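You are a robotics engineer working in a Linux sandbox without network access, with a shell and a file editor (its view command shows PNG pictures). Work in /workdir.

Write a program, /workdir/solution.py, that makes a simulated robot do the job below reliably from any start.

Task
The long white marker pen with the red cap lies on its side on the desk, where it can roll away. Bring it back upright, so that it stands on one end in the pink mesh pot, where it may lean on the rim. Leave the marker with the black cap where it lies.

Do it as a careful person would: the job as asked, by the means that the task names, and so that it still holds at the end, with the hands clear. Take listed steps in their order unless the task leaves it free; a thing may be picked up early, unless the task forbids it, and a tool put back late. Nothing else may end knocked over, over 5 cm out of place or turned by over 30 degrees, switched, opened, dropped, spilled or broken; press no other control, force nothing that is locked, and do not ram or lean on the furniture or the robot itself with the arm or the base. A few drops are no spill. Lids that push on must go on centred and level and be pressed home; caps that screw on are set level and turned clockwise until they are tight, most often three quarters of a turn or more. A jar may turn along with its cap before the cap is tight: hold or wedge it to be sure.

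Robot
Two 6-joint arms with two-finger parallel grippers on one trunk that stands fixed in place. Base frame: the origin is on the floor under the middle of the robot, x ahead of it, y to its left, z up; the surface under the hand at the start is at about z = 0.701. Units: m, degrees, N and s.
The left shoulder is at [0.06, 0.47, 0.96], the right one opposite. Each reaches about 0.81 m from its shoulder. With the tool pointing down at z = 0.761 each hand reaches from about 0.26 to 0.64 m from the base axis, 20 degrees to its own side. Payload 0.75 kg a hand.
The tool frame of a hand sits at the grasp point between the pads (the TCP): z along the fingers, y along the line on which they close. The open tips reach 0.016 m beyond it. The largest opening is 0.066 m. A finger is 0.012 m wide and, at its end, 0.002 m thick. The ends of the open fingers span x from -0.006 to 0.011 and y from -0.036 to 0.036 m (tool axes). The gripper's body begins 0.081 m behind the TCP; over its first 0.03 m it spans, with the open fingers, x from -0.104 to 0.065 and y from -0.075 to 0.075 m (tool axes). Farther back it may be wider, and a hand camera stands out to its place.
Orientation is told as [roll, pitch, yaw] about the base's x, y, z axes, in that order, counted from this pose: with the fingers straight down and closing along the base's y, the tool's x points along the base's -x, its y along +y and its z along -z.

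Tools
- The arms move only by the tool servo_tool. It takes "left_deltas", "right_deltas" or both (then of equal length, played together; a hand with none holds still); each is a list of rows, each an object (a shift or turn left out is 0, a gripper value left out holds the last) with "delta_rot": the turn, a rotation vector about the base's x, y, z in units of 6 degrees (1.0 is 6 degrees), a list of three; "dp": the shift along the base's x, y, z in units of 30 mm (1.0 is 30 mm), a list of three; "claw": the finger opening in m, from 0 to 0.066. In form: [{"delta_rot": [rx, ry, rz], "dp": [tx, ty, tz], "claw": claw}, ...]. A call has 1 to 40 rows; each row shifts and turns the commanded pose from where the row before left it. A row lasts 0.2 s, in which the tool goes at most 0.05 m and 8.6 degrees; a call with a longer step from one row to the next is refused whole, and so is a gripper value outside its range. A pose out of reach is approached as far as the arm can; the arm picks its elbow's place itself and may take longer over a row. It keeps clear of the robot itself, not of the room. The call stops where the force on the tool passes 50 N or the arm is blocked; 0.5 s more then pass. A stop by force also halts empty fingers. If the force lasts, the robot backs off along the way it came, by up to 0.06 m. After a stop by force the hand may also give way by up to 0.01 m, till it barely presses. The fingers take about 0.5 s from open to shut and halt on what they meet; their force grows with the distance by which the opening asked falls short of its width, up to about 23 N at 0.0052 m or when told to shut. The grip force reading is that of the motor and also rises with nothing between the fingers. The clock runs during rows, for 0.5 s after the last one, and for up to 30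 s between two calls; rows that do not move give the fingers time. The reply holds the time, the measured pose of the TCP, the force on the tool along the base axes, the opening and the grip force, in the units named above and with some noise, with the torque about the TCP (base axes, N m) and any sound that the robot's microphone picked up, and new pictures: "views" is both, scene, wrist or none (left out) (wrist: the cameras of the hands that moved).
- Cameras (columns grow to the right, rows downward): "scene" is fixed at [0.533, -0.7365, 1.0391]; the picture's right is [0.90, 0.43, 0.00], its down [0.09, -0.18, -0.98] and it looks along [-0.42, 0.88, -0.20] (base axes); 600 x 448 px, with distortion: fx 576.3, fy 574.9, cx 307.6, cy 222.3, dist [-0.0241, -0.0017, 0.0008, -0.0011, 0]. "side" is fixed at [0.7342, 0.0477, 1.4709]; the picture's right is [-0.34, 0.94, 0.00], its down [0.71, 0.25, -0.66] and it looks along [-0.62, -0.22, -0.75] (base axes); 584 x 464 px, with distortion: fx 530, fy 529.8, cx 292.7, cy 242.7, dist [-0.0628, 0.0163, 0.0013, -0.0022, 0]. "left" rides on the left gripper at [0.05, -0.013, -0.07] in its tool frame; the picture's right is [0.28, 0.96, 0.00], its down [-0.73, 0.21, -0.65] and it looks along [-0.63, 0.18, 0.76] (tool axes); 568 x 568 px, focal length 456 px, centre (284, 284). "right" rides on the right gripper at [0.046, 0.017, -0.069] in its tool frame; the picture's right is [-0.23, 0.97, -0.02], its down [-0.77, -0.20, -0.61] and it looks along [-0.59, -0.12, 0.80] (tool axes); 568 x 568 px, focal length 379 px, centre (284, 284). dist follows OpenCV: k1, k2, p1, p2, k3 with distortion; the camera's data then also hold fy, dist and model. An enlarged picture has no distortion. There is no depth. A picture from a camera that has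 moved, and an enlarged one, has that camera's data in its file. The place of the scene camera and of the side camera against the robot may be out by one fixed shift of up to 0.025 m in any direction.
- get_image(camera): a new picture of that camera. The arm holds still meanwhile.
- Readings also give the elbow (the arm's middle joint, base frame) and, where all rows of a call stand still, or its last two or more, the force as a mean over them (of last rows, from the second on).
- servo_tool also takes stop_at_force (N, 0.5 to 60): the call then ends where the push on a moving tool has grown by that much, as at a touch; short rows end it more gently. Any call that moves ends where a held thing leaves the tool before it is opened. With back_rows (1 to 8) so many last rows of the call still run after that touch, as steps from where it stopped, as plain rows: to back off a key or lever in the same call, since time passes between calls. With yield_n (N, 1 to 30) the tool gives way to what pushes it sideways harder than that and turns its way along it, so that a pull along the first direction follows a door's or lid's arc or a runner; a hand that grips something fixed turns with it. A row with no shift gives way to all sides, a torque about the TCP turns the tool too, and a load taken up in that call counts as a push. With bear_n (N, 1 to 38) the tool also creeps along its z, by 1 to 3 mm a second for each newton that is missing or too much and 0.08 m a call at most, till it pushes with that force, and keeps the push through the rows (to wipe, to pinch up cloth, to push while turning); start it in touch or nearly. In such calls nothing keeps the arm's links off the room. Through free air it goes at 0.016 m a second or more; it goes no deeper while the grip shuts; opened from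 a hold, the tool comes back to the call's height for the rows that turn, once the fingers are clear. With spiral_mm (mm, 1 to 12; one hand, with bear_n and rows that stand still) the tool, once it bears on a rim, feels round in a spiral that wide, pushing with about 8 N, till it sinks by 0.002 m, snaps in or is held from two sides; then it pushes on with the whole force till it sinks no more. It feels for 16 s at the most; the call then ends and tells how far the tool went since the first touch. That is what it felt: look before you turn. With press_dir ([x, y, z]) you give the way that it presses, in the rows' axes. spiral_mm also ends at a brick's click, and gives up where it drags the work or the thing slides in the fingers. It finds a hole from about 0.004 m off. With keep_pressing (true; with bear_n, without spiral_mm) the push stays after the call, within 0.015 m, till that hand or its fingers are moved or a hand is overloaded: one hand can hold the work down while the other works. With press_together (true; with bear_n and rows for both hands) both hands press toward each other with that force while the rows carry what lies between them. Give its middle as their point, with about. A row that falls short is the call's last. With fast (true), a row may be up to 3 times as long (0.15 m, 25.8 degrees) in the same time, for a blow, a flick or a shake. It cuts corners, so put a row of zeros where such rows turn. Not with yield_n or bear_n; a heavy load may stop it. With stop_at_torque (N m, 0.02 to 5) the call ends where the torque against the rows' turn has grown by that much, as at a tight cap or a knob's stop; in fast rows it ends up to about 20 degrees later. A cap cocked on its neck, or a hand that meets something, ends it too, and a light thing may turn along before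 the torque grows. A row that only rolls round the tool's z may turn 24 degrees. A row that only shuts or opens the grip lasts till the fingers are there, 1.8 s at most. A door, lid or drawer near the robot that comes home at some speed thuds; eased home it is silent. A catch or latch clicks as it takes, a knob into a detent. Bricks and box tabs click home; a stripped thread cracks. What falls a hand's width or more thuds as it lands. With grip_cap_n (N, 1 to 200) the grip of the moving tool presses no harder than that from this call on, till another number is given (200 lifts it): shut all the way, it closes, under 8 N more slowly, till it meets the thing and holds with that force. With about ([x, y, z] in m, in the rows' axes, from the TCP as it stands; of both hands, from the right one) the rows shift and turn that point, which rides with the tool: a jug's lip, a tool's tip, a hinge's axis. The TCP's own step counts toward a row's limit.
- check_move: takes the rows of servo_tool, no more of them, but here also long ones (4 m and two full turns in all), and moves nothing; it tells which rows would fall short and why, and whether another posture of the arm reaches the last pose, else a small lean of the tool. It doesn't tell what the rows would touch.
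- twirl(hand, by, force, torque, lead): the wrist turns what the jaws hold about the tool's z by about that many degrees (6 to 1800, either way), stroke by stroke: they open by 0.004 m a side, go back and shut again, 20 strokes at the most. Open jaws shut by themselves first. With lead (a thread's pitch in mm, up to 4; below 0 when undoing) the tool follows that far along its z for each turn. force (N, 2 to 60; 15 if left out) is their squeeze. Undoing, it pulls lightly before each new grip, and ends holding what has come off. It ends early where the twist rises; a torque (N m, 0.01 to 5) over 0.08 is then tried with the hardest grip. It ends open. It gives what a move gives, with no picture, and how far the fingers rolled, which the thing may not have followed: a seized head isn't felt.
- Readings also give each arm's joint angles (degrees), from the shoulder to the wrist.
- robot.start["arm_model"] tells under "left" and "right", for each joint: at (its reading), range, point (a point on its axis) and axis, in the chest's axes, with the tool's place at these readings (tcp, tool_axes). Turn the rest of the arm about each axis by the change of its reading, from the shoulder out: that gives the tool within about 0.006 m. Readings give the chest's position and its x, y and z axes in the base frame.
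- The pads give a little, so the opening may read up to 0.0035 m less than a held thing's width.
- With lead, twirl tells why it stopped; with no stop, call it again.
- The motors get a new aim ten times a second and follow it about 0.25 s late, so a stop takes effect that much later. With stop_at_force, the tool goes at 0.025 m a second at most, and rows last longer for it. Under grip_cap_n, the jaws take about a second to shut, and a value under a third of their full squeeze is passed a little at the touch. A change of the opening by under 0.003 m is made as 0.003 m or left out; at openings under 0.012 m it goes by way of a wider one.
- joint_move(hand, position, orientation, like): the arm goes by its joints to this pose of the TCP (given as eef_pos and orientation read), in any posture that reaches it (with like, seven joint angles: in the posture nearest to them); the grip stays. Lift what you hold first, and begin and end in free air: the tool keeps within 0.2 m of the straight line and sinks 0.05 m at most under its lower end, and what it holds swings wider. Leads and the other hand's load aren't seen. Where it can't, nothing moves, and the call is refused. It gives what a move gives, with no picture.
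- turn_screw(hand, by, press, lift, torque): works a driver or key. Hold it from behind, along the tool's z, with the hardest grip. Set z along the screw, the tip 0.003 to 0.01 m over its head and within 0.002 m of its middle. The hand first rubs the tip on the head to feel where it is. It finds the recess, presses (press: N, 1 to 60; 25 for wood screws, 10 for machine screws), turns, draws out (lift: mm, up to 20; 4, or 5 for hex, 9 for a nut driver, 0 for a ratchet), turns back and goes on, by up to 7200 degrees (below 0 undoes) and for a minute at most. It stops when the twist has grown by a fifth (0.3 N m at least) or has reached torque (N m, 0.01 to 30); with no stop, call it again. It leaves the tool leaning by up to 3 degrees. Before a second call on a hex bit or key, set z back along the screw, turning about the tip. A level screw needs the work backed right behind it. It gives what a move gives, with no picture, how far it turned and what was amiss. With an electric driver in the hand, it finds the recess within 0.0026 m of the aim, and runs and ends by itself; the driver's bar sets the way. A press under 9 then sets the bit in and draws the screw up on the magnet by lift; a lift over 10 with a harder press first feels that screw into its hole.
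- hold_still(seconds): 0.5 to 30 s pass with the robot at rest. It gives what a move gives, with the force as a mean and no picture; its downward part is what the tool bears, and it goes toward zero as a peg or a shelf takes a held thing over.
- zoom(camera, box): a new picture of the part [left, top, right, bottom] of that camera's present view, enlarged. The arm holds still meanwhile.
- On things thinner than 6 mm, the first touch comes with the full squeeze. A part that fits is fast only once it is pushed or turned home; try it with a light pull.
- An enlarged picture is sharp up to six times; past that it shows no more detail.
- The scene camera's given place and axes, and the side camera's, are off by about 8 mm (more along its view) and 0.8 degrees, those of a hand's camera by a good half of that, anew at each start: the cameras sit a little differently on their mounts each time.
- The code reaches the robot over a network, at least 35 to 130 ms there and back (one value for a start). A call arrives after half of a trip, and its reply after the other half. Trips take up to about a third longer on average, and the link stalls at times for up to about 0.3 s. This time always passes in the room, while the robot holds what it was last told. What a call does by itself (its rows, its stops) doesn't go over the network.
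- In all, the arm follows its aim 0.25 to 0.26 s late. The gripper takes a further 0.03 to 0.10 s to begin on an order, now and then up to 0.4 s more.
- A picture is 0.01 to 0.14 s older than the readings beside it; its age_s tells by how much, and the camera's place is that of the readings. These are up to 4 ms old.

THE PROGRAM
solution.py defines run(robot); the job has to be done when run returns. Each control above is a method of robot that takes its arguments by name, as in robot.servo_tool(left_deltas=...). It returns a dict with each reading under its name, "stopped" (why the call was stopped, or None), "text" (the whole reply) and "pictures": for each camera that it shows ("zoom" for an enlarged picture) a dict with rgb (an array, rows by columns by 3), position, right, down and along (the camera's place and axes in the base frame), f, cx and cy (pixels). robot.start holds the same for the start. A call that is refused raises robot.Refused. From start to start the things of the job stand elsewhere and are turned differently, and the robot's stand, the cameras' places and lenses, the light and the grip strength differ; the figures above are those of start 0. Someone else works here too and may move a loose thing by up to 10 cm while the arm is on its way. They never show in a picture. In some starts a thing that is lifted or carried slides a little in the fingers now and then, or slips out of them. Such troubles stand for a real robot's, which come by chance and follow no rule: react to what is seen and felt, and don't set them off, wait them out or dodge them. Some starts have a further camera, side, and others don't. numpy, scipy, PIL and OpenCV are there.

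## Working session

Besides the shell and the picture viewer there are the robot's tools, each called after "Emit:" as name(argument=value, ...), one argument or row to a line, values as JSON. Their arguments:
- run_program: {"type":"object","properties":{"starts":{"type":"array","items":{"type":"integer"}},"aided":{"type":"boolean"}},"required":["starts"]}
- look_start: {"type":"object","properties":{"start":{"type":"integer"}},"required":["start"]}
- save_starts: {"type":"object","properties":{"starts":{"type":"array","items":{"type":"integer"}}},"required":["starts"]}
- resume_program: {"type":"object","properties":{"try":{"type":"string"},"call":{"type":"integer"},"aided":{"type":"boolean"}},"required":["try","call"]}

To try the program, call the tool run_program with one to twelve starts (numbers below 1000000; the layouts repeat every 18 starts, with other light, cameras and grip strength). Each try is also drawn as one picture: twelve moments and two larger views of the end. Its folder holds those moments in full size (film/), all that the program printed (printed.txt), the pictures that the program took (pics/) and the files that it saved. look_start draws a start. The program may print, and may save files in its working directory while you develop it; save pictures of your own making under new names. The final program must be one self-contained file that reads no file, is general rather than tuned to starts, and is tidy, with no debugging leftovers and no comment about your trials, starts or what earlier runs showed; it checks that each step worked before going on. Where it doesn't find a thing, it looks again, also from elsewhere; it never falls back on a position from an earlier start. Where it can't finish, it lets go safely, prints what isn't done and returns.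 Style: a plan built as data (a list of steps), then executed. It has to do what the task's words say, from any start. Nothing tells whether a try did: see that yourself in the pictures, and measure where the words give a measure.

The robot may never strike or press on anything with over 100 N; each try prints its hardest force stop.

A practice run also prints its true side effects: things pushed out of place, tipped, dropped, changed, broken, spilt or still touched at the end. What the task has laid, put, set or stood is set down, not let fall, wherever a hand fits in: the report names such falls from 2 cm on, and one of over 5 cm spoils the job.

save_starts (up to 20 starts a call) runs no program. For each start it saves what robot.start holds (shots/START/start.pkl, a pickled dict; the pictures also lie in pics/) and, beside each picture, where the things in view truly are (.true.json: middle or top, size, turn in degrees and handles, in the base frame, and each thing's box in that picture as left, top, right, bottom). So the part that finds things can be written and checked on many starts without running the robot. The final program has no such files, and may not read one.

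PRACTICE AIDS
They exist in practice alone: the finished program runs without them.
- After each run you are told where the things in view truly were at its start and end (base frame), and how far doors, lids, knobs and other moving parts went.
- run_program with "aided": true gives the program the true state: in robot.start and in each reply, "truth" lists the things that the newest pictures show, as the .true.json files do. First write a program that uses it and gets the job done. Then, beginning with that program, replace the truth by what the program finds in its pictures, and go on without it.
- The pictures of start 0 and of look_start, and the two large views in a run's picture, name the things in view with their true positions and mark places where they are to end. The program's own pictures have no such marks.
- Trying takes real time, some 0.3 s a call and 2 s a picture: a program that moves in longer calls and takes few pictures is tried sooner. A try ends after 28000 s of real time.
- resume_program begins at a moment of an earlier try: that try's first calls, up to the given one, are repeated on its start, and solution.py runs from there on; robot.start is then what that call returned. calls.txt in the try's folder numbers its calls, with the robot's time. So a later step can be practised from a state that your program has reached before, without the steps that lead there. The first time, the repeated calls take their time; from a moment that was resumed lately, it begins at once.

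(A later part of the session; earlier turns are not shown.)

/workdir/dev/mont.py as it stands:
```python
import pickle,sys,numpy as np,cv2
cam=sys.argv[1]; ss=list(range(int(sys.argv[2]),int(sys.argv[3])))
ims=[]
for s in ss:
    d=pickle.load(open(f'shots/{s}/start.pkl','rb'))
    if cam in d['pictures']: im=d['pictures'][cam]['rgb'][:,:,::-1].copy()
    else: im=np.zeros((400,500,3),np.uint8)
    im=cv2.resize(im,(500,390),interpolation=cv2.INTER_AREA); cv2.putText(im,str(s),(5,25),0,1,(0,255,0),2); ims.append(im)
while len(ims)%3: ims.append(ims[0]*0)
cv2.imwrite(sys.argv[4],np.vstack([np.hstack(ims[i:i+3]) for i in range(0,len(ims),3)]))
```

View /workdir/dev/m1.png

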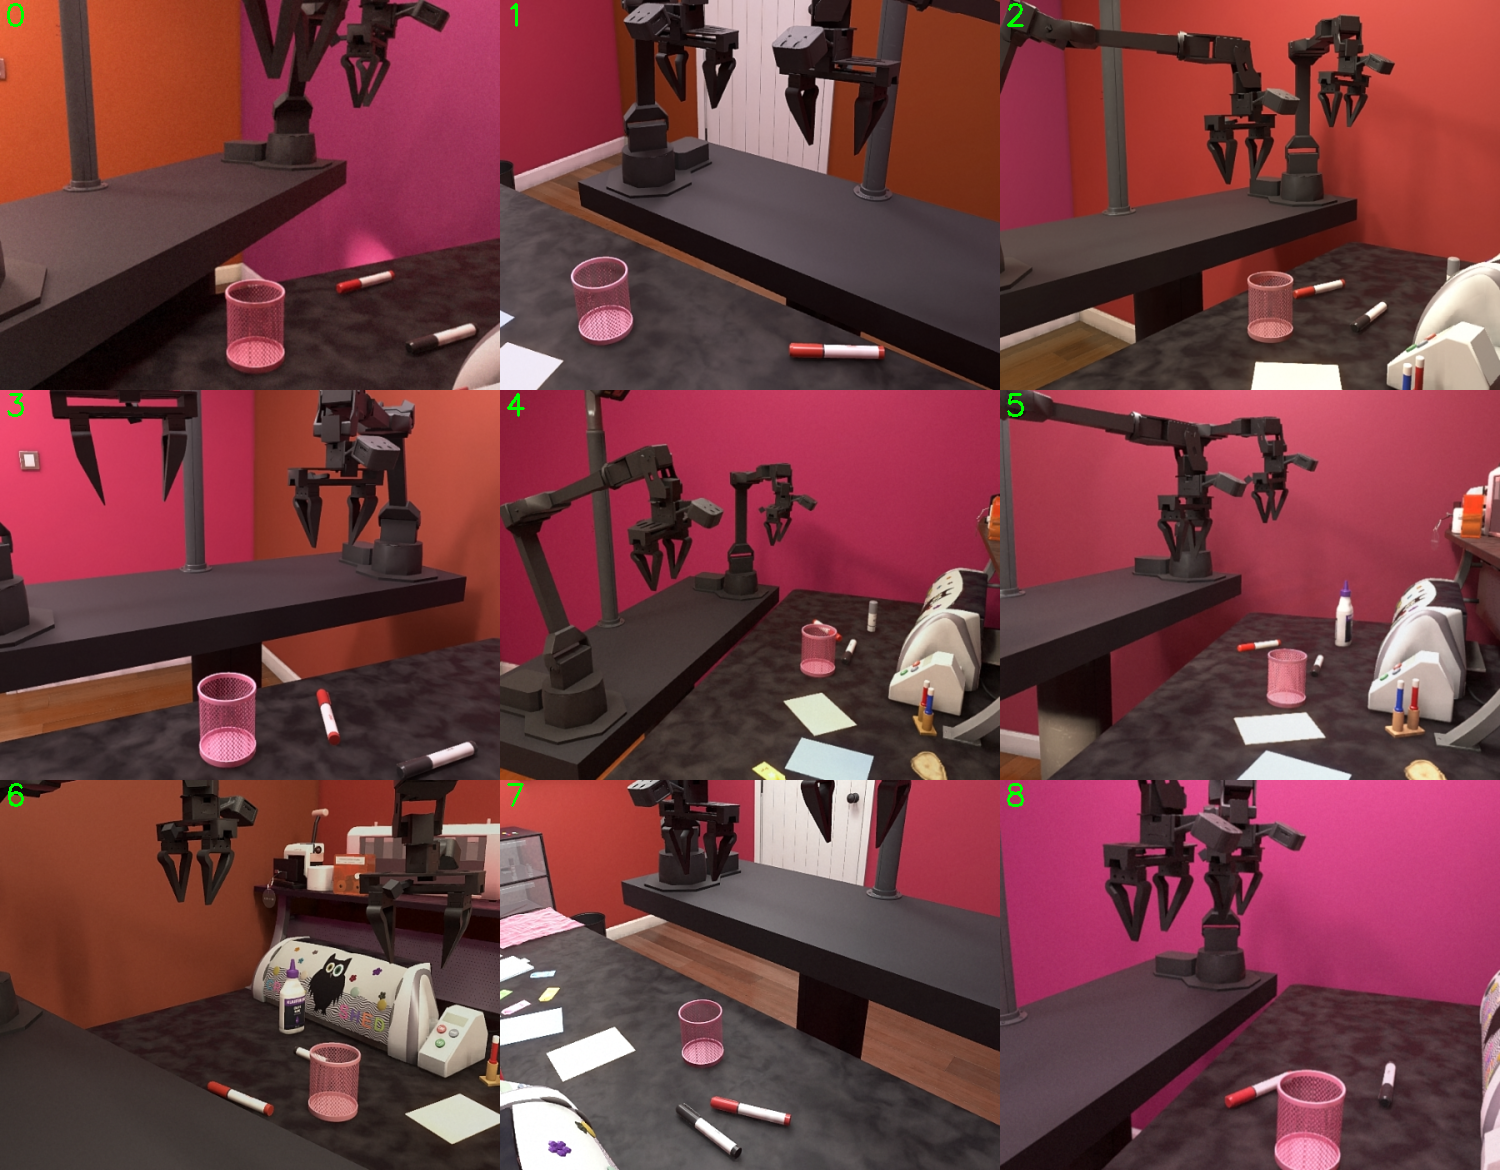

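View /workdir/dev/m3.png

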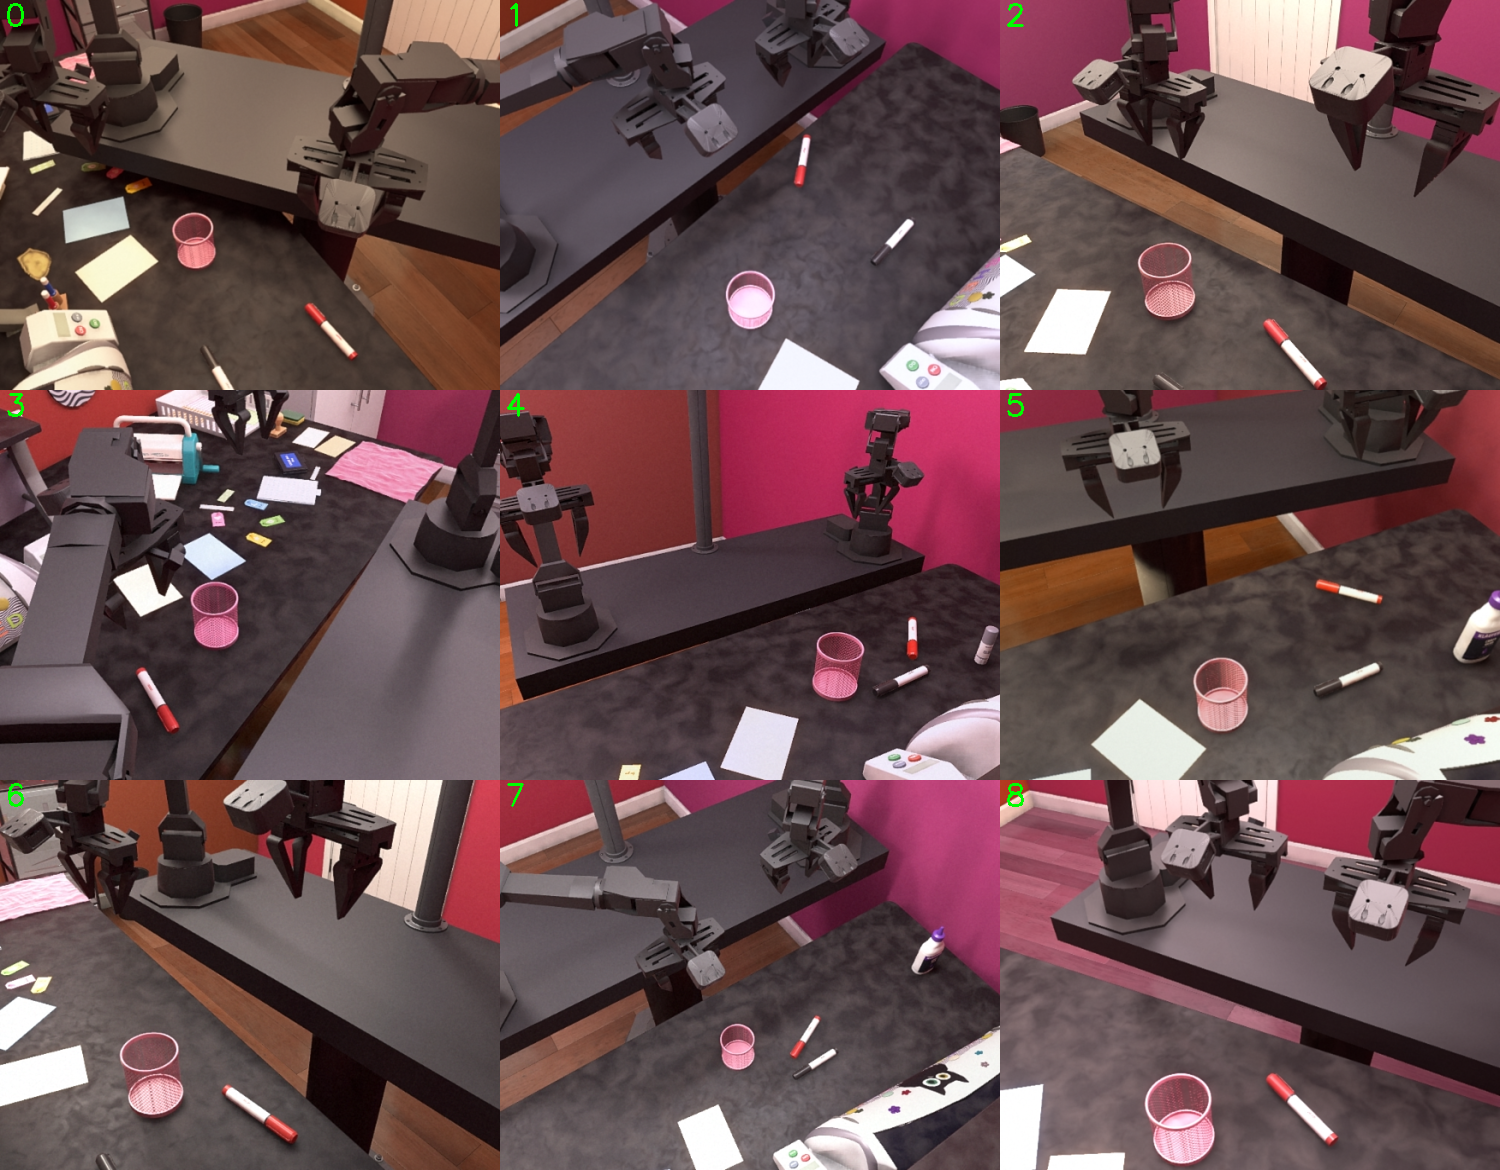

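View /workdir/dev/m2.png

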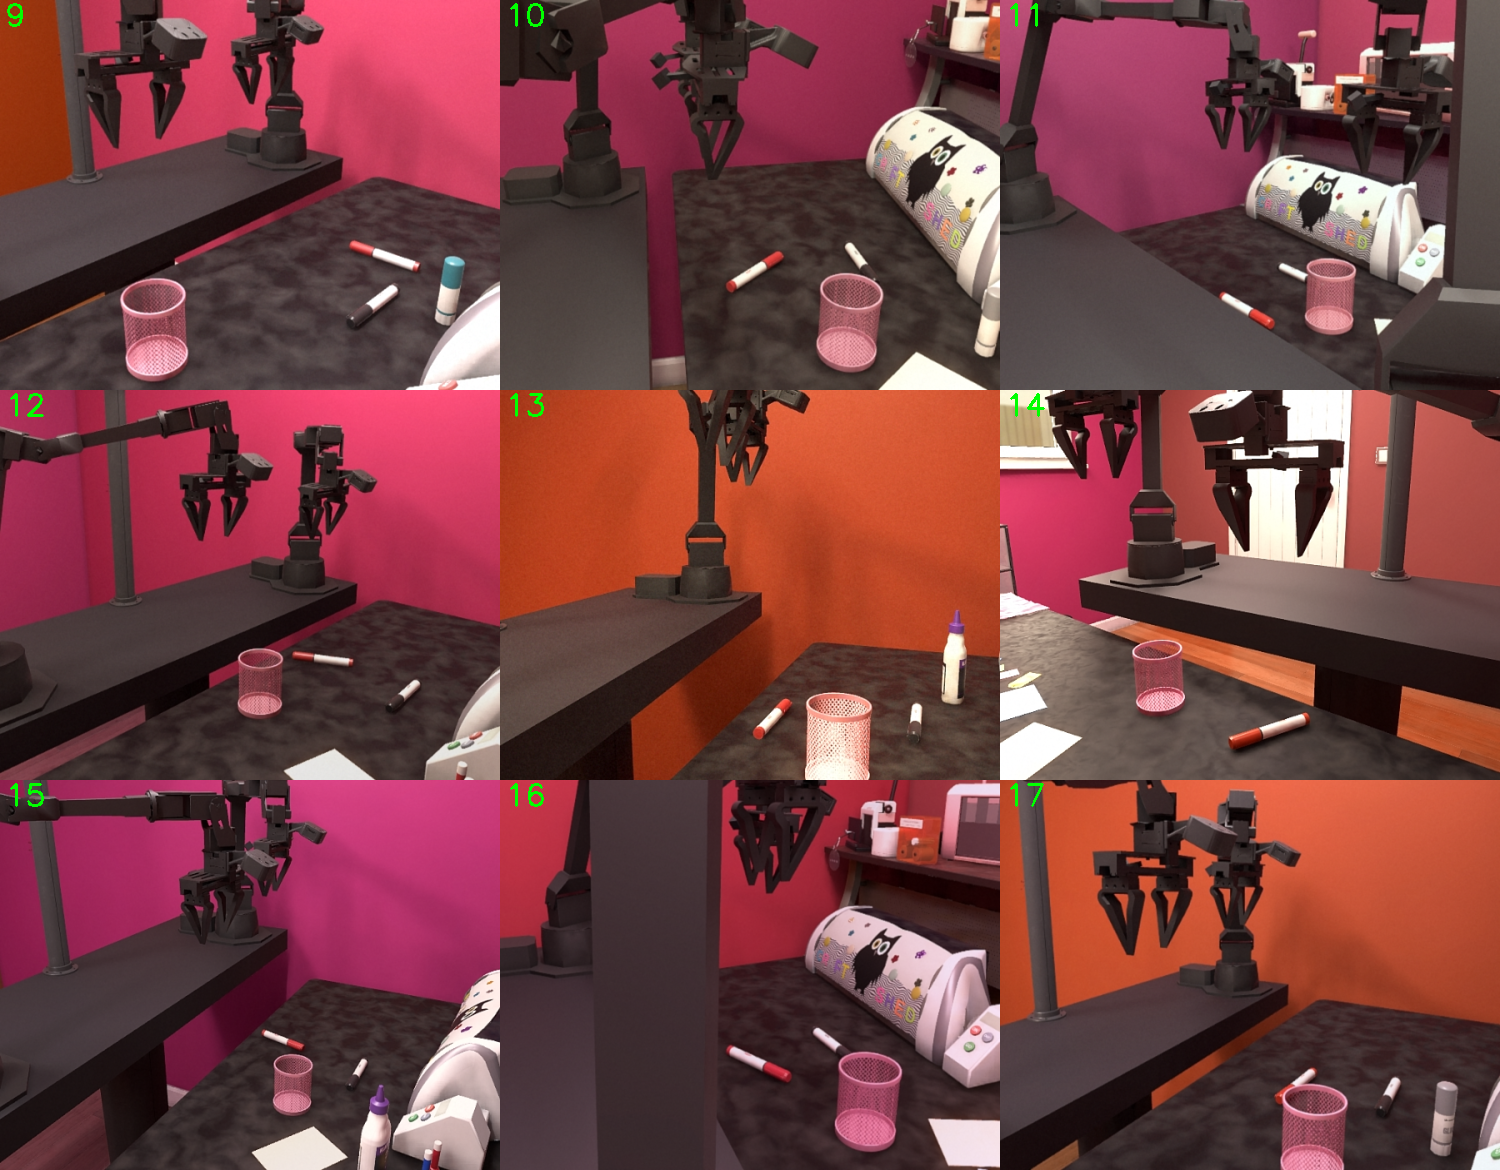

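View /workdir/dev/m4.png

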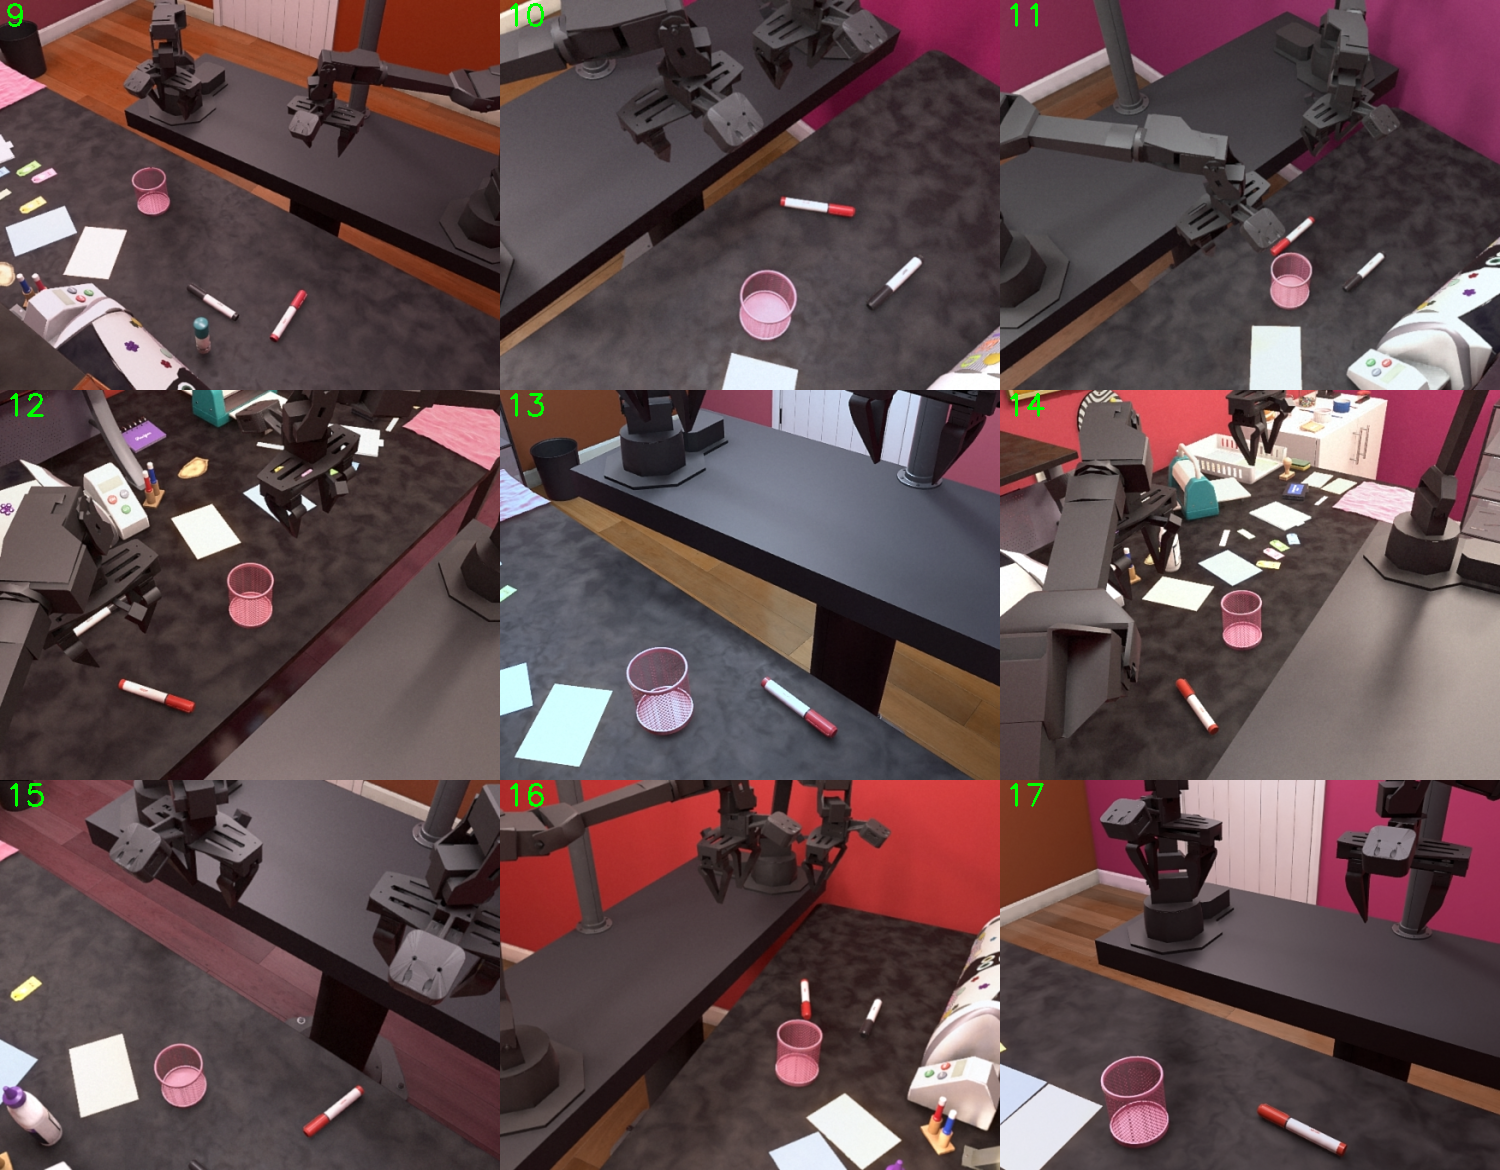

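Emit:
save_starts(
  starts=[20,21,22,23,24,25,26,27,28,29,30,31,32,33,34,35,36,37,38,39],
)

```text
shots/20: start.pkl, pics/000_scene.true.json, pics/000_right.true.json, pics/000_left.true.json, pics/000_side.true.json
shots/21: start.pkl, pics/000_scene.true.json, pics/000_right.true.json, pics/000_left.true.json, pics/000_side.true.json
shots/22: start.pkl, pics/000_scene.true.json, pics/000_right.true.json, pics/000_left.true.json, pics/000_side.true.json
shots/23: start.pkl, pics/000_scene.true.json, pics/000_right.true.json, pics/000_left.true.json, pics/000_side.true.json
shots/24: start.pkl, pics/000_scene.true.json, pics/000_right.true.json, pics/000_left.true.json, pics/000_side.true.json
shots/25: start.pkl, pics/000_scene.true.json, pics/000_right.true.json, pics/000_left.true.json, pics/000_side.true.json
shots/26: start.pkl, pics/000_scene.true.json, pics/000_right.true.json, pics/000_left.true.json, pics/000_side.true.json
shots/27: start.pkl, pics/000_scene.true.json, pics/000_right.true.json, pics/000_left.true.json, pics/000_side.true.json
shots/28: start.pkl, pics/000_scene.true.json, pics/000_right.true.json, pics/000_left.true.json, pics/000_side.true.json
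shots/29: start.pkl, pics/000_scene.true.json, pics/000_right.true.json, pics/000_left.true.json, pics/000_side.true.json
shots/30: start.pkl, pics/000_scene.true.json, pics/000_right.true.json, pics/000_left.true.json, pics/000_side.true.json
shots/31: start.pkl, pics/000_scene.true.json, pics/000_right.true.json, pics/000_left.true.json, pics/000_side.true.json
shots/32: start.pkl, pics/000_scene.true.json, pics/000_right.true.json, pics/000_left.true.json, pics/000_side.true.json
shots/33: start.pkl, pics/000_scene.true.json, pics/000_right.true.json, pics/000_left.true.json, pics/000_side.true.json
shots/34: start.pkl, pics/000_scene.true.json, pics/000_right.true.json, pics/000_left.true.json, pics/000_side.true.json
shots/35: start.pkl, pics/000_scene.true.json, pics/000_right.true.json, pics/000_left.true.json, pics/000_side.true.json
shots/36: start.pkl, pics/000_scene.true.json, pics/000_right.true.json, pics/000_left.true.json, pics/000_side.true.json
shots/37: start.pkl, pics/000_scene.true.json, pics/000_right.true.json, pics/000_left.true.json, pics/000_side.true.json
shots/38: start.pkl, pics/000_scene.true.json, pics/000_right.true.json, pics/000_left.true.json, pics/000_side.true.json
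shots/39: start.pkl, pics/000_scene.true.json, pics/000_right.true.json, pics/000_left.true.json, pics/000_side.true.json
```

Emit:
save_starts(
  starts=[40,41,42,43,44,45,46,47,48,49,50,51,52,53,54,55,56,57,58,59],
)

```text
shots/40: start.pkl, pics/000_scene.true.json, pics/000_right.true.json, pics/000_left.true.json, pics/000_side.true.json
shots/41: start.pkl, pics/000_scene.true.json, pics/000_right.true.json, pics/000_left.true.json, pics/000_side.true.json
shots/42: start.pkl, pics/000_scene.true.json, pics/000_right.true.json, pics/000_left.true.json, pics/000_side.true.json
shots/43: start.pkl, pics/000_scene.true.json, pics/000_right.true.json, pics/000_left.true.json, pics/000_side.true.json
shots/44: start.pkl, pics/000_scene.true.json, pics/000_right.true.json, pics/000_left.true.json, pics/000_side.true.json
shots/45: start.pkl, pics/000_scene.true.json, pics/000_right.true.json, pics/000_left.true.json, pics/000_side.true.json
shots/46: start.pkl, pics/000_scene.true.json, pics/000_right.true.json, pics/000_left.true.json, pics/000_side.true.json
shots/47: start.pkl, pics/000_scene.true.json, pics/000_right.true.json, pics/000_left.true.json, pics/000_side.true.json
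shots/48: start.pkl, pics/000_scene.true.json, pics/000_right.true.json, pics/000_left.true.json, pics/000_side.true.json
shots/49: start.pkl, pics/000_scene.true.json, pics/000_right.true.json, pics/000_left.true.json, pics/000_side.true.json
shots/50: start.pkl, pics/000_scene.true.json, pics/000_right.true.json, pics/000_left.true.json, pics/000_side.true.json
shots/51: start.pkl, pics/000_scene.true.json, pics/000_right.true.json, pics/000_left.true.json, pics/000_side.true.json
shots/52: start.pkl, pics/000_scene.true.json, pics/000_right.true.json, pics/000_left.true.json, pics/000_side.true.json
shots/53: start.pkl, pics/000_scene.true.json, pics/000_right.true.json, pics/000_left.true.json, pics/000_side.true.json
shots/54: start.pkl, pics/000_scene.true.json, pics/000_right.true.json, pics/000_left.true.json, pics/000_side.true.json
shots/55: start.pkl, pics/000_scene.true.json, pics/000_right.true.json, pics/000_left.true.json, pics/000_side.true.json
shots/56: start.pkl, pics/000_scene.true.json, pics/000_right.true.json, pics/000_left.true.json, pics/000_side.true.json
shots/57: start.pkl, pics/000_scene.true.json, pics/000_right.true.json, pics/000_left.true.json, pics/000_side.true.json
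shots/58: start.pkl, pics/000_scene.true.json, pics/000_right.true.json, pics/000_left.true.json, pics/000_side.true.json
shots/59: start.pkl, pics/000_scene.true.json, pics/000_right.true.json, pics/000_left.true.json, pics/000_side.true.json
```

Emit:
save_starts(
  starts=[60,61,62,63,64,65,66,67,68,69,70,71,72,73,74,75,76,77,78,79],
)

```text
shots/60: start.pkl, pics/000_scene.true.json, pics/000_right.true.json, pics/000_left.true.json, pics/000_side.true.json
shots/61: start.pkl, pics/000_scene.true.json, pics/000_right.true.json, pics/000_left.true.json, pics/000_side.true.json
shots/62: start.pkl, pics/000_scene.true.json, pics/000_right.true.json, pics/000_left.true.json, pics/000_side.true.json
shots/63: start.pkl, pics/000_scene.true.json, pics/000_right.true.json, pics/000_left.true.json, pics/000_side.true.json
shots/64: start.pkl, pics/000_scene.true.json, pics/000_right.true.json, pics/000_left.true.json, pics/000_side.true.json
shots/65: start.pkl, pics/000_scene.true.json, pics/000_right.true.json, pics/000_left.true.json, pics/000_side.true.json
shots/66: start.pkl, pics/000_scene.true.json, pics/000_right.true.json, pics/000_left.true.json, pics/000_side.true.json
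shots/67: start.pkl, pics/000_scene.true.json, pics/000_right.true.json, pics/000_left.true.json, pics/000_side.true.json
shots/68: start.pkl, pics/000_scene.true.json, pics/000_right.true.json, pics/000_left.true.json, pics/000_side.true.json
shots/69: start.pkl, pics/000_scene.true.json, pics/000_right.true.json, pics/000_left.true.json, pics/000_side.true.json
shots/70: start.pkl, pics/000_scene.true.json, pics/000_right.true.json, pics/000_left.true.json, pics/000_side.true.json
shots/71: start.pkl, pics/000_scene.true.json, pics/000_right.true.json, pics/000_left.true.json, pics/000_side.true.json
shots/72: start.pkl, pics/000_scene.true.json, pics/000_right.true.json, pics/000_left.true.json, pics/000_side.true.json
shots/73: start.pkl, pics/000_scene.true.json, pics/000_right.true.json, pics/000_left.true.json, pics/000_side.true.json
shots/74: start.pkl, pics/000_scene.true.json, pics/000_right.true.json, pics/000_left.true.json, pics/000_side.true.json
shots/75: start.pkl, pics/000_scene.true.json, pics/000_right.true.json, pics/000_left.true.json, pics/000_side.true.json
shots/76: start.pkl, pics/000_scene.true.json, pics/000_right.true.json, pics/000_left.true.json, pics/000_side.true.json
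shots/77: start.pkl, pics/000_scene.true.json, pics/000_right.true.json, pics/000_left.true.json, pics/000_side.true.json
shots/78: start.pkl, pics/000_scene.true.json, pics/000_right.true.json, pics/000_left.true.json, pics/000_side.true.json
shots/79: start.pkl, pics/000_scene.true.json, pics/000_right.true.json, pics/000_left.true.json, pics/000_side.true.json
```

```bash
cd /workdir; cat > dev/summ2.py <<'E'
import pickle,json,glob,sys,numpy as np
rows=[]
for s in sorted(int(x.split('/')[1]) for x in glob.glob('shots/*')):
    d=pickle.load(open(f'shots/{s}/start.pkl','rb'))
    th=json.load(open(f'shots/{s}/pics/000_scene.true.json'))['things']
    P=d['pictures']
    rows.append((s%18,s,len(P),th[0]['centre'],th[0]['size'][0],th[0]['yaw'],th[1]['centre'],th[1]['size'][0],P['left']['f'],P['right']['f'],P['left']['rgb'].shape[0],P['scene']['rgb'].shape[:2],P['scene']['f']))
for r in sorted(rows)[:30]: print(*r)
print(set(r[2] for r in rows))
print(min(r[8] for r in rows),max(r[8] for r in rows))
E
python3 dev/summ2.py
```

```text
0 0 4 [0.36, 0.074, 0.709] 0.122 -124.0 [0.286, -0.215, 0.745] 0.072 455.7 378.9 568 (448, 600) 576.3
0 18 4 [0.36, 0.074, 0.709] 0.122 -124.0 [0.286, -0.215, 0.745] 0.072 394.9 394.9 568 (448, 600) 580.5
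0 36 4 [0.36, 0.074, 0.709] 0.122 -124.0 [0.286, -0.215, 0.745] 0.072 407.8 452.8 568 (448, 600) 509.8
0 54 4 [0.36, 0.074, 0.709] 0.122 -124.0 [0.286, -0.215, 0.745] 0.072 419.9 403.4 568 (448, 600) 568.7
0 72 4 [0.36, 0.074, 0.709] 0.122 -124.0 [0.286, -0.215, 0.745] 0.072 467.4 447.3 568 (448, 600) 553.3
1 1 4 [0.285, 0.158, 0.809] 0.139 -54.0 [0.453, -0.162, 0.85] 0.082 427.2 414.6 568 (448, 600) 599.7
1 19 4 [0.285, 0.158, 0.809] 0.139 -54.0 [0.453, -0.162, 0.85] 0.082 471.6 441.9 568 (448, 600) 503.1
1 37 4 [0.285, 0.158, 0.809] 0.139 -54.0 [0.453, -0.162, 0.85] 0.082 403.7 399.6 568 (448, 600) 593.8
1 55 4 [0.285, 0.158, 0.809] 0.139 -54.0 [0.453, -0.162, 0.85] 0.082 450.1 385.7 568 (448, 600) 576.3
1 73 4 [0.285, 0.158, 0.809] 0.139 -54.0 [0.453, -0.162, 0.85] 0.082 415.1 378.9 568 (448, 600) 522.9
2 2 4 [0.338, 0.164, 0.715] 0.137 -107.0 [0.383, -0.061, 0.756] 0.081 421.7 434.4 568 (448, 600) 576.3
2 20 4 [0.338, 0.164, 0.715] 0.137 -107.0 [0.383, -0.061, 0.756] 0.081 464.4 429.6 568 (448, 600) 527.5
2 38 4 [0.338, 0.164, 0.715] 0.137 -107.0 [0.383, -0.061, 0.756] 0.081 414.9 397.5 568 (448, 600) 525.2
2 56 4 [0.338, 0.164, 0.715] 0.137 -107.0 [0.383, -0.061, 0.756] 0.081 451.5 461.0 568 (448, 600) 530.4
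2 74 4 [0.338, 0.164, 0.715] 0.137 -107.0 [0.383, -0.061, 0.756] 0.081 406.0 389.2 568 (448, 600) 515.8
3 3 4 [0.383, 0.014, 0.723] 0.134 153.0 [0.38, -0.163, 0.763] 0.079 443.1 443.7 568 (448, 600) 510.8
3 21 4 [0.383, 0.014, 0.723] 0.134 153.0 [0.38, -0.163, 0.763] 0.079 473.2 403.1 568 (448, 600) 540.6
3 39 4 [0.383, 0.014, 0.723] 0.134 153.0 [0.38, -0.163, 0.763] 0.079 409.9 412.0 568 (448, 600) 479.7
3 57 4 [0.383, 0.014, 0.723] 0.134 153.0 [0.38, -0.163, 0.763] 0.079 436.6 430.4 568 (448, 600) 535.8
3 75 4 [0.383, 0.014, 0.723] 0.134 153.0 [0.38, -0.163, 0.763] 0.079 383.7 411.2 568 (448, 600) 545.8
4 4 4 [0.451, 0.259, 0.816] 0.154 -46.0 [0.486, -0.006, 0.862] 0.091 451.8 389.5 568 (448, 600) 565.0
4 22 4 [0.451, 0.259, 0.816] 0.154 -46.0 [0.486, -0.006, 0.862] 0.091 415.7 401.0 568 (448, 600) 549.9
4 40 4 [0.451, 0.259, 0.816] 0.154 -46.0 [0.486, -0.006, 0.862] 0.091 432.6 428.2 568 (448, 600) 560.6
4 58 4 [0.451, 0.259, 0.816] 0.154 -46.0 [0.486, -0.006, 0.862] 0.091 458.5 419.6 568 (448, 600) 537.9
4 76 4 [0.451, 0.259, 0.816] 0.154 -46.0 [0.486, -0.006, 0.862] 0.091 407.7 433.0 568 (448, 600) 525.8
5 5 4 [0.365, 0.273, 0.714] 0.121 -129.0 [0.528, -0.017, 0.749] 0.071 439.1 397.5 568 (448, 600) 587.9
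5 23 4 [0.365, 0.273, 0.714] 0.121 -129.0 [0.528, -0.017, 0.749] 0.071 398.4 437.4 568 (448, 600) 579.9
5 41 4 [0.365, 0.273, 0.714] 0.121 -129.0 [0.528, -0.017, 0.749] 0.071 448.5 403.5 568 (448, 600) 593.8
5 59 4 [0.365, 0.273, 0.714] 0.121 -129.0 [0.528, -0.017, 0.749] 0.071 460.0 404.3 568 (448, 600) 533.2
5 77 4 [0.365, 0.273, 0.714] 0.121 -129.0 [0.528, -0.017, 0.749] 0.071 416.2 413.6 568 (448, 600) 523.1
{4}
376.8 473.2
```

```bash
cd /workdir && cat > dev/kin.py <<'E'
import numpy as np
from scipy.spatial.transform import Rotation

UP = np.array([0.0, 0.0, 1.0])

def unit(v):
    return np.asarray(v, float) / (np.linalg.norm(v) + 1e-12)

def turn(vector):
    return Rotation.from_rotvec(vector).as_matrix()

def rotvec(matrix):
    return Rotation.from_matrix(matrix).as_rotvec()

def about_y(a):
    c, s = np.cos(a), np.sin(a)
    return np.array([[c, 0, s], [0, 1, 0], [-s, 0, c]])

def about_z(a):
    c, s = np.cos(a), np.sin(a)
    return np.array([[c, -s, 0], [s, c, 0], [0, 0, 1]])

def tool_axes(orientation):
    return Rotation.from_euler('xyz', orientation, degrees=True).as_matrix() @ np.diag([-1.0, 1.0, -1.0])

class Kinematics:
    def __init__(self, model, chest):
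        point = np.array(model['point']) + chest
        self.used = [0, 1, 3, 4, 5, 6]
        mirror = np.sign(model['axis'][0][2])
        self.sign = np.array([mirror, 1, 1, mirror, 1, mirror])
        self.limits = np.sort(np.radians(np.array(model['range'])[self.used]) * self.sign[:, None], axis=1)
        self.shoulder = point[1]
        self.upper = np.linalg.norm(point[3] - point[1])
        self.fore = np.linalg.norm(point[5] - point[3])
        self.hand = np.linalg.norm(np.array(model['tcp']) + chest - point[5])
        out = point[3] - point[1]
        q = self.angles(model['at'])
        self.crook = np.arctan2(out[0] * np.cos(q[0]) + out[1] * np.sin(q[0]), out[2]) - q[1]

    def angles(self, reading):
        return np.radians(np.array(reading)[self.used]) * self.sign

    def reading(self, q):
        return np.insert(np.degrees(q * self.sign), 2, 0.0).tolist()

    def forward(self, q):
        waist = about_z(q[0])
        elbow = self.shoulder + self.upper * (waist @ about_y(q[1] + self.crook))[:, 2]
        fore = waist @ about_y(q[1] + q[2])
        wrist = elbow + self.fore * fore[:, 2]
        axes = fore @ about_z(q[3]) @ about_y(q[4]) @ about_z(q[5])
        return wrist + self.hand * axes[:, 2], axes, elbow, wrist

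    def inverse(self, place, axes):
        w = place - self.hand * axes[:, 2] - self.shoulder
        far = np.linalg.norm(w)
        c = (far ** 2 - self.upper ** 2 - self.fore ** 2) / (2 * self.upper * self.fore)
        if abs(c) >= 1:
            return []
        bend = np.arccos(c)
        q0 = np.arctan2(w[1], w[0])
        q1 = np.arctan2(np.hypot(w[0], w[1]), w[2]) - np.arctan2(self.fore * np.sin(bend), self.upper + self.fore * c) - self.crook
        q2 = bend + self.crook
        m = (about_z(q0) @ about_y(q1 + q2)).T @ axes
        found = []
        for s in (1, -1):
            q = np.array([q0, q1, q2, np.arctan2(s * m[1, 2], s * m[0, 2]), s * np.arccos(np.clip(m[2, 2], -1, 1)), np.arctan2(s * m[2, 1], -s * m[2, 0])])
            if self.room(q) > 0:
                found.append(q)
        return found

    def room(self, q):
        return min((q - self.limits[:, 0]).min(), (self.limits[:, 1] - q).min())
E
cat > dev/t1.py <<'E'
import pickle,sys; sys.path.insert(0,'dev')
from kin import *
np.set_printoptions(precision=4,suppress=True,linewidth=160)
for s in range(0,12):
    d=pickle.load(open(f'shots/{s}/start.pkl','rb'))
    for h in('left','right'):
        k=Kinematics(d['arm_model'][h],np.array(d['chest position']))
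        q=k.angles(d[h+'_joint angles']); p,R,e,w=k.forward(q)
        Rr=tool_axes(d[h+'_orientation']); P=d['pictures'][h]
        print(s,h,(p-d[h+'_eef_pos'])*1000,np.degrees(rotvec(R@Rr.T)).round(2),np.degrees(k.inverse(p,R)[0]-q).round(2).max(), Rr.T@(P['position']-d[h+'_eef_pos']),Rr.T@P['along'],P['f'])
print(k.upper,k.fore,k.hand,np.degrees(k.crook))
E
python3 dev/t1.py; python3 dev/mont.py left 0 9 dev/m1.png
```

```text
0 left [ 0.1322  0.3997 -0.6793] [0.1  0.03 0.02] -0.0 [ 0.0503 -0.0122 -0.0696] [-0.627   0.1856  0.7567] 455.7
0 right [-0.309  -0.5082 -0.7172] [-0.12  0.13 -0.  ] 0.0 [ 0.0455  0.0181 -0.0702] [-0.5941 -0.1194  0.7954] 378.9
1 left [-0.2377  0.1512  0.082 ] [0.   0.05 0.  ] 0.0 [ 0.0486 -0.0076 -0.0684] [-0.6049  0.1346  0.7849] 427.2
1 right [-0.1287  0.1147 -0.0357] [ 0.03  0.02 -0.03] 0.0 [ 0.0493  0.0163 -0.0664] [-0.5438 -0.1261  0.8296] 414.6
2 left [-0.0389  0.072  -0.0066] [-0.06 -0.05  0.  ] -0.0 [ 0.0485 -0.0182 -0.0647] [-0.5512  0.1922  0.8119] 421.7
2 right [-0.4636 -0.1188  0.0258] [-0.04  0.08  0.1 ] 0.0 [ 0.0482  0.0184 -0.0658] [-0.576  -0.0882  0.8127] 434.4
3 left [-0.2449 -0.3774  0.269 ] [-0.06  0.01 -0.1 ] -0.0 [ 0.0543 -0.0128 -0.0701] [-0.5359  0.1889  0.823 ] 443.1
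3 right [ 0.1589 -0.5983 -0.1924] [-0.05  0.04 -0.01] 0.0 [ 0.0524  0.0204 -0.0715] [-0.5308 -0.1131  0.8399] 443.7
4 left [-0.0246 -0.1403 -0.2486] [-0.01  0.07 -0.11] 0.0 [ 0.0524 -0.0189 -0.0648] [-0.5619  0.1962  0.8036] 451.8
4 right [-0.1116 -0.0599  0.1715] [0.01 0.   0.04] -0.0 [ 0.0514  0.0187 -0.0688] [-0.6011 -0.102   0.7926] 389.5
5 left [-0.0108  0.0087  0.005 ] [-0.02 -0.01  0.  ] 0.0 [ 0.0563 -0.0078 -0.0702] [-0.5392  0.1267  0.8326] 439.1
5 right [ 0.3287 -0.2243  0.0366] [ 0.03  0.01 -0.01] 0.0 [ 0.0467  0.0169 -0.0663] [-0.6185 -0.1881  0.763 ] 397.5
6 left [0.2904 0.0039 0.1637] [ 0.01 -0.05 -0.1 ] 0.0 [ 0.0508 -0.0199 -0.0673] [-0.5983  0.1002  0.7951] 433.3
6 right [-0.1345  0.2179 -0.4664] [-0.08  0.07  0.09] 0.0 [ 0.0436  0.0182 -0.0677] [-0.5728 -0.2097  0.7924] 374.3
7 left [ 0.2489 -0.0757 -0.073 ] [ 0.    0.11 -0.01] -0.0 [ 0.056  -0.0117 -0.0688] [-0.5661  0.1937  0.8013] 467.2
7 right [-0.014   0.264   0.7503] [ 0.07  0.03 -0.  ] 0.0 [ 0.0565  0.0149 -0.0718] [-0.5147 -0.1187  0.8492] 422.3
8 left [-0.2341 -0.3272  0.7673] [-0.02  0.04 -0.1 ] 0.0 [ 0.0531 -0.007  -0.0662] [-0.5493  0.1488  0.8222] 450.5
8 right [-0.1243 -0.1867  0.2737] [0.06 0.02 0.09] 0.0 [ 0.045   0.0176 -0.0665] [-0.6302 -0.1849  0.7541] 408.9
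9 left [-0.077   0.4653 -0.1899] [ 0.06  0.14 -0.02] 0.0 [ 0.0555 -0.009  -0.0671] [-0.514   0.1235  0.8488] 395.5
9 right [-0.0532  0.223   0.0837] [ 0.04  0.   -0.01] -0.0 [ 0.0507  0.0131 -0.067 ] [-0.557  -0.1414  0.8184] 393.2
10 left [0.07   0.2034 0.0465] [-0.01  0.1   0.  ] 0.0 [ 0.0468 -0.0163 -0.0674] [-0.5076  0.2014  0.8377] 412.5
10 right [-0.2126 -0.1861 -0.198 ] [-0.09  0.1   0.1 ] 0.0 [ 0.0511  0.0189 -0.0716] [-0.6181 -0.1677  0.768 ] 390.2
11 left [ 0.0777  0.2147 -0.1632] [-0.    0.    0.11] 0.0 [ 0.0523 -0.0126 -0.0645] [-0.5136  0.1547  0.844 ] 389.2
11 right [-0.0417  0.252  -0.0925] [0.04 0.06 0.08] 0.0 [ 0.0498  0.0096 -0.0666] [-0.5484 -0.0774  0.8326] 463.5
0.30586470865400606 0.2999863496894483 0.19981826743318537 11.232075139529739
```

View /workdir/dev/m1.png

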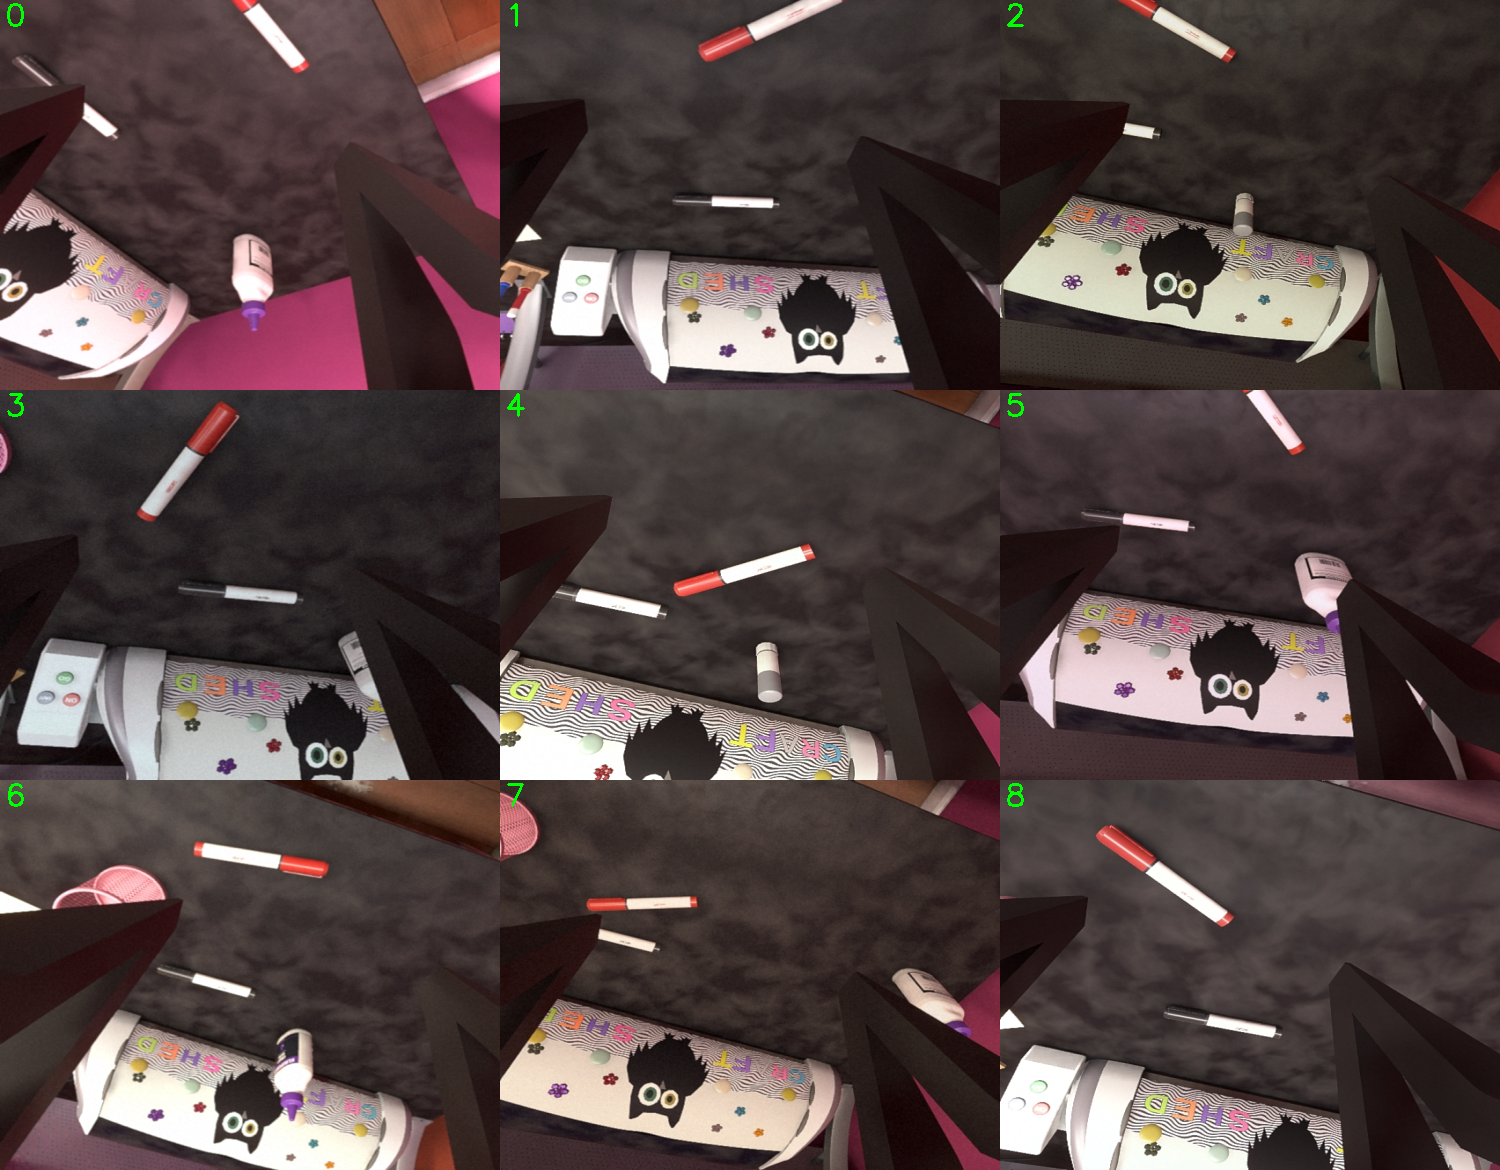

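```bash
cd /workdir && cat > dev/ex1.py <<'E'
import pickle, os, sys
LOG=[]
def call(robot,name,**kw):
    r=getattr(robot,name)(**kw); LOG.append((name,kw,r)); return r
def rows(p0,R0,p1,R1,step=0.03,ang=6,claw=None):
    dp=p1-p0; w=np.degrees(rotvec(R1@R0.T))
    n=int(max(1,np.ceil(np.linalg.norm(dp)/step),np.ceil(np.linalg.norm(w)/ang)))
    out=[{'dp':(dp/n/0.03).tolist(),'delta_rot':(w/n/6).tolist()} for _ in range(n)]
    if claw is not None: out[0]['claw']=claw
    return out
def run(robot):
    np.set_printoptions(precision=1,suppress=True,linewidth=160)
    print(os.getcwd(), os.path.exists('/workdir/dev/kin.py'), [a for a in dir(robot) if not a.startswith('_')])
    s=robot.start; LOG.append(('start',{},s))
    T=s['truth']; print(type(T), str(T)[:400])
    th=T if isinstance(T,list) else T['things']
    m=np.array(th[0]['centre']); pot=np.array(th[1]['centre']); z=th[0]['foot_top_z'][0]
    cmd={h:(np.array(s[h+'_eef_pos']),tool_axes(s[h+'_orientation'])) for h in('left','right')}
    def show(h,r,tag=''):
        p,R=cmd[h]
        print(tag,'t',r['t'],'err',(np.array(r[h+'_eef_pos'])-p)*1000,'rot',np.degrees(rotvec(tool_axes(r[h+'_orientation'])@R.T)),'F',r[h+'_ft_force'],'h',round((r[h+'_eef_pos'][2]-z)*1000,1),r[h+'_width'],r['stopped'])
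    def go(h,p,R,tag='',step=0.03,claw=None,**kw):
        r=call(robot,'servo_tool',**{h+'_deltas':rows(*cmd[h],np.array(p),R,step=step,claw=claw)},**kw); cmd[h]=(np.array(p),R); show(h,r,tag); return r
    try:
        r=go('right',pot+[0,0,0.25],tool_axes([0,35,0]),'right over pot',views='wrist'); print(r['text']); print(r.keys())
        r=call(robot,'zoom',camera='right',box=[184,184,384,384]); print(r['text'],{k:v for k,v in r['pictures']['zoom'].items() if k!='rgb'},r['pictures']['zoom']['rgb'].shape)
        r=call(robot,'zoom',camera='scene',box=[240,310,370,440])
        r=go('right',[0.35,-0.45,1.05],tool_axes([0,0,0]),'right away')
        r=call(robot,'check_move',left_deltas=rows(*cmd['left'],np.array([0.18,0.1,0.75]),tool_axes([0,0,0]))); print(r)
        R=tool_axes([0,35,0])
        go('left',m+[0,0,0.3],R,'a',views='wrist')
        r=call(robot,'hold_still',seconds=1); show('left',r,'hold')
        go('left',m+[0,0,0.3],R,'zero')
        go('left',m+[0,0,0.3],R,'zero')
        go('left',m+[0,0,0.2],R,'b',views='wrist')
        r=call(robot,'zoom',camera='left',box=[100,100,400,400])
        go('left',m+[0,0,0.1],R,'c',views='wrist')
        go('left',m+[0.05,0,0.1],R,'d',views='wrist')
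        go('left',m+[0.0,0.05,0.1],R,'e',views='wrist')
        R=tool_axes([0,0,0]); b=np.array([m[0]+0.06,m[1]-0.04,z])
        go('left',b+[0,0,0.06],R,'f',views='wrist')
        for hh in np.arange(0.04,-0.006,-0.002):
            r=go('left',b+[0,0,hh],R,'down %.3f'%hh)
            if r['left_ft_force'][2]>25: break
        call(robot,'get_image',camera='left')
        for hh in np.arange(hh+0.002,0.04,0.002):
            go('left',b+[0,0,hh],R,'up %.3f'%hh)
        for x in [0.002,0.004,0.006,0.008,0.01,0.008,0.006,0.004,0.002,0]:
            go('left',b+[x,0,0.04],R,'x %.3f'%x)
        go('left',b+[0,0,0.06],R,'g')
        r=go('left',b+[0,0,0.0],R,'touch',step=0.004,stop_at_force=4); print(r['text'])
        r=call(robot,'hold_still',seconds=1); show('left',r,'hold')
        go('left',b+[0,0,0.06],R,'h')
        go('left',b+[0,0,0.06],R,'shut',claw=0.0,views='wrist')
    finally:
        pickle.dump(LOG,open('log.pkl','wb'))
E
cat dev/kin.py dev/ex1.py > solution.py
```

```text
(no output)
```

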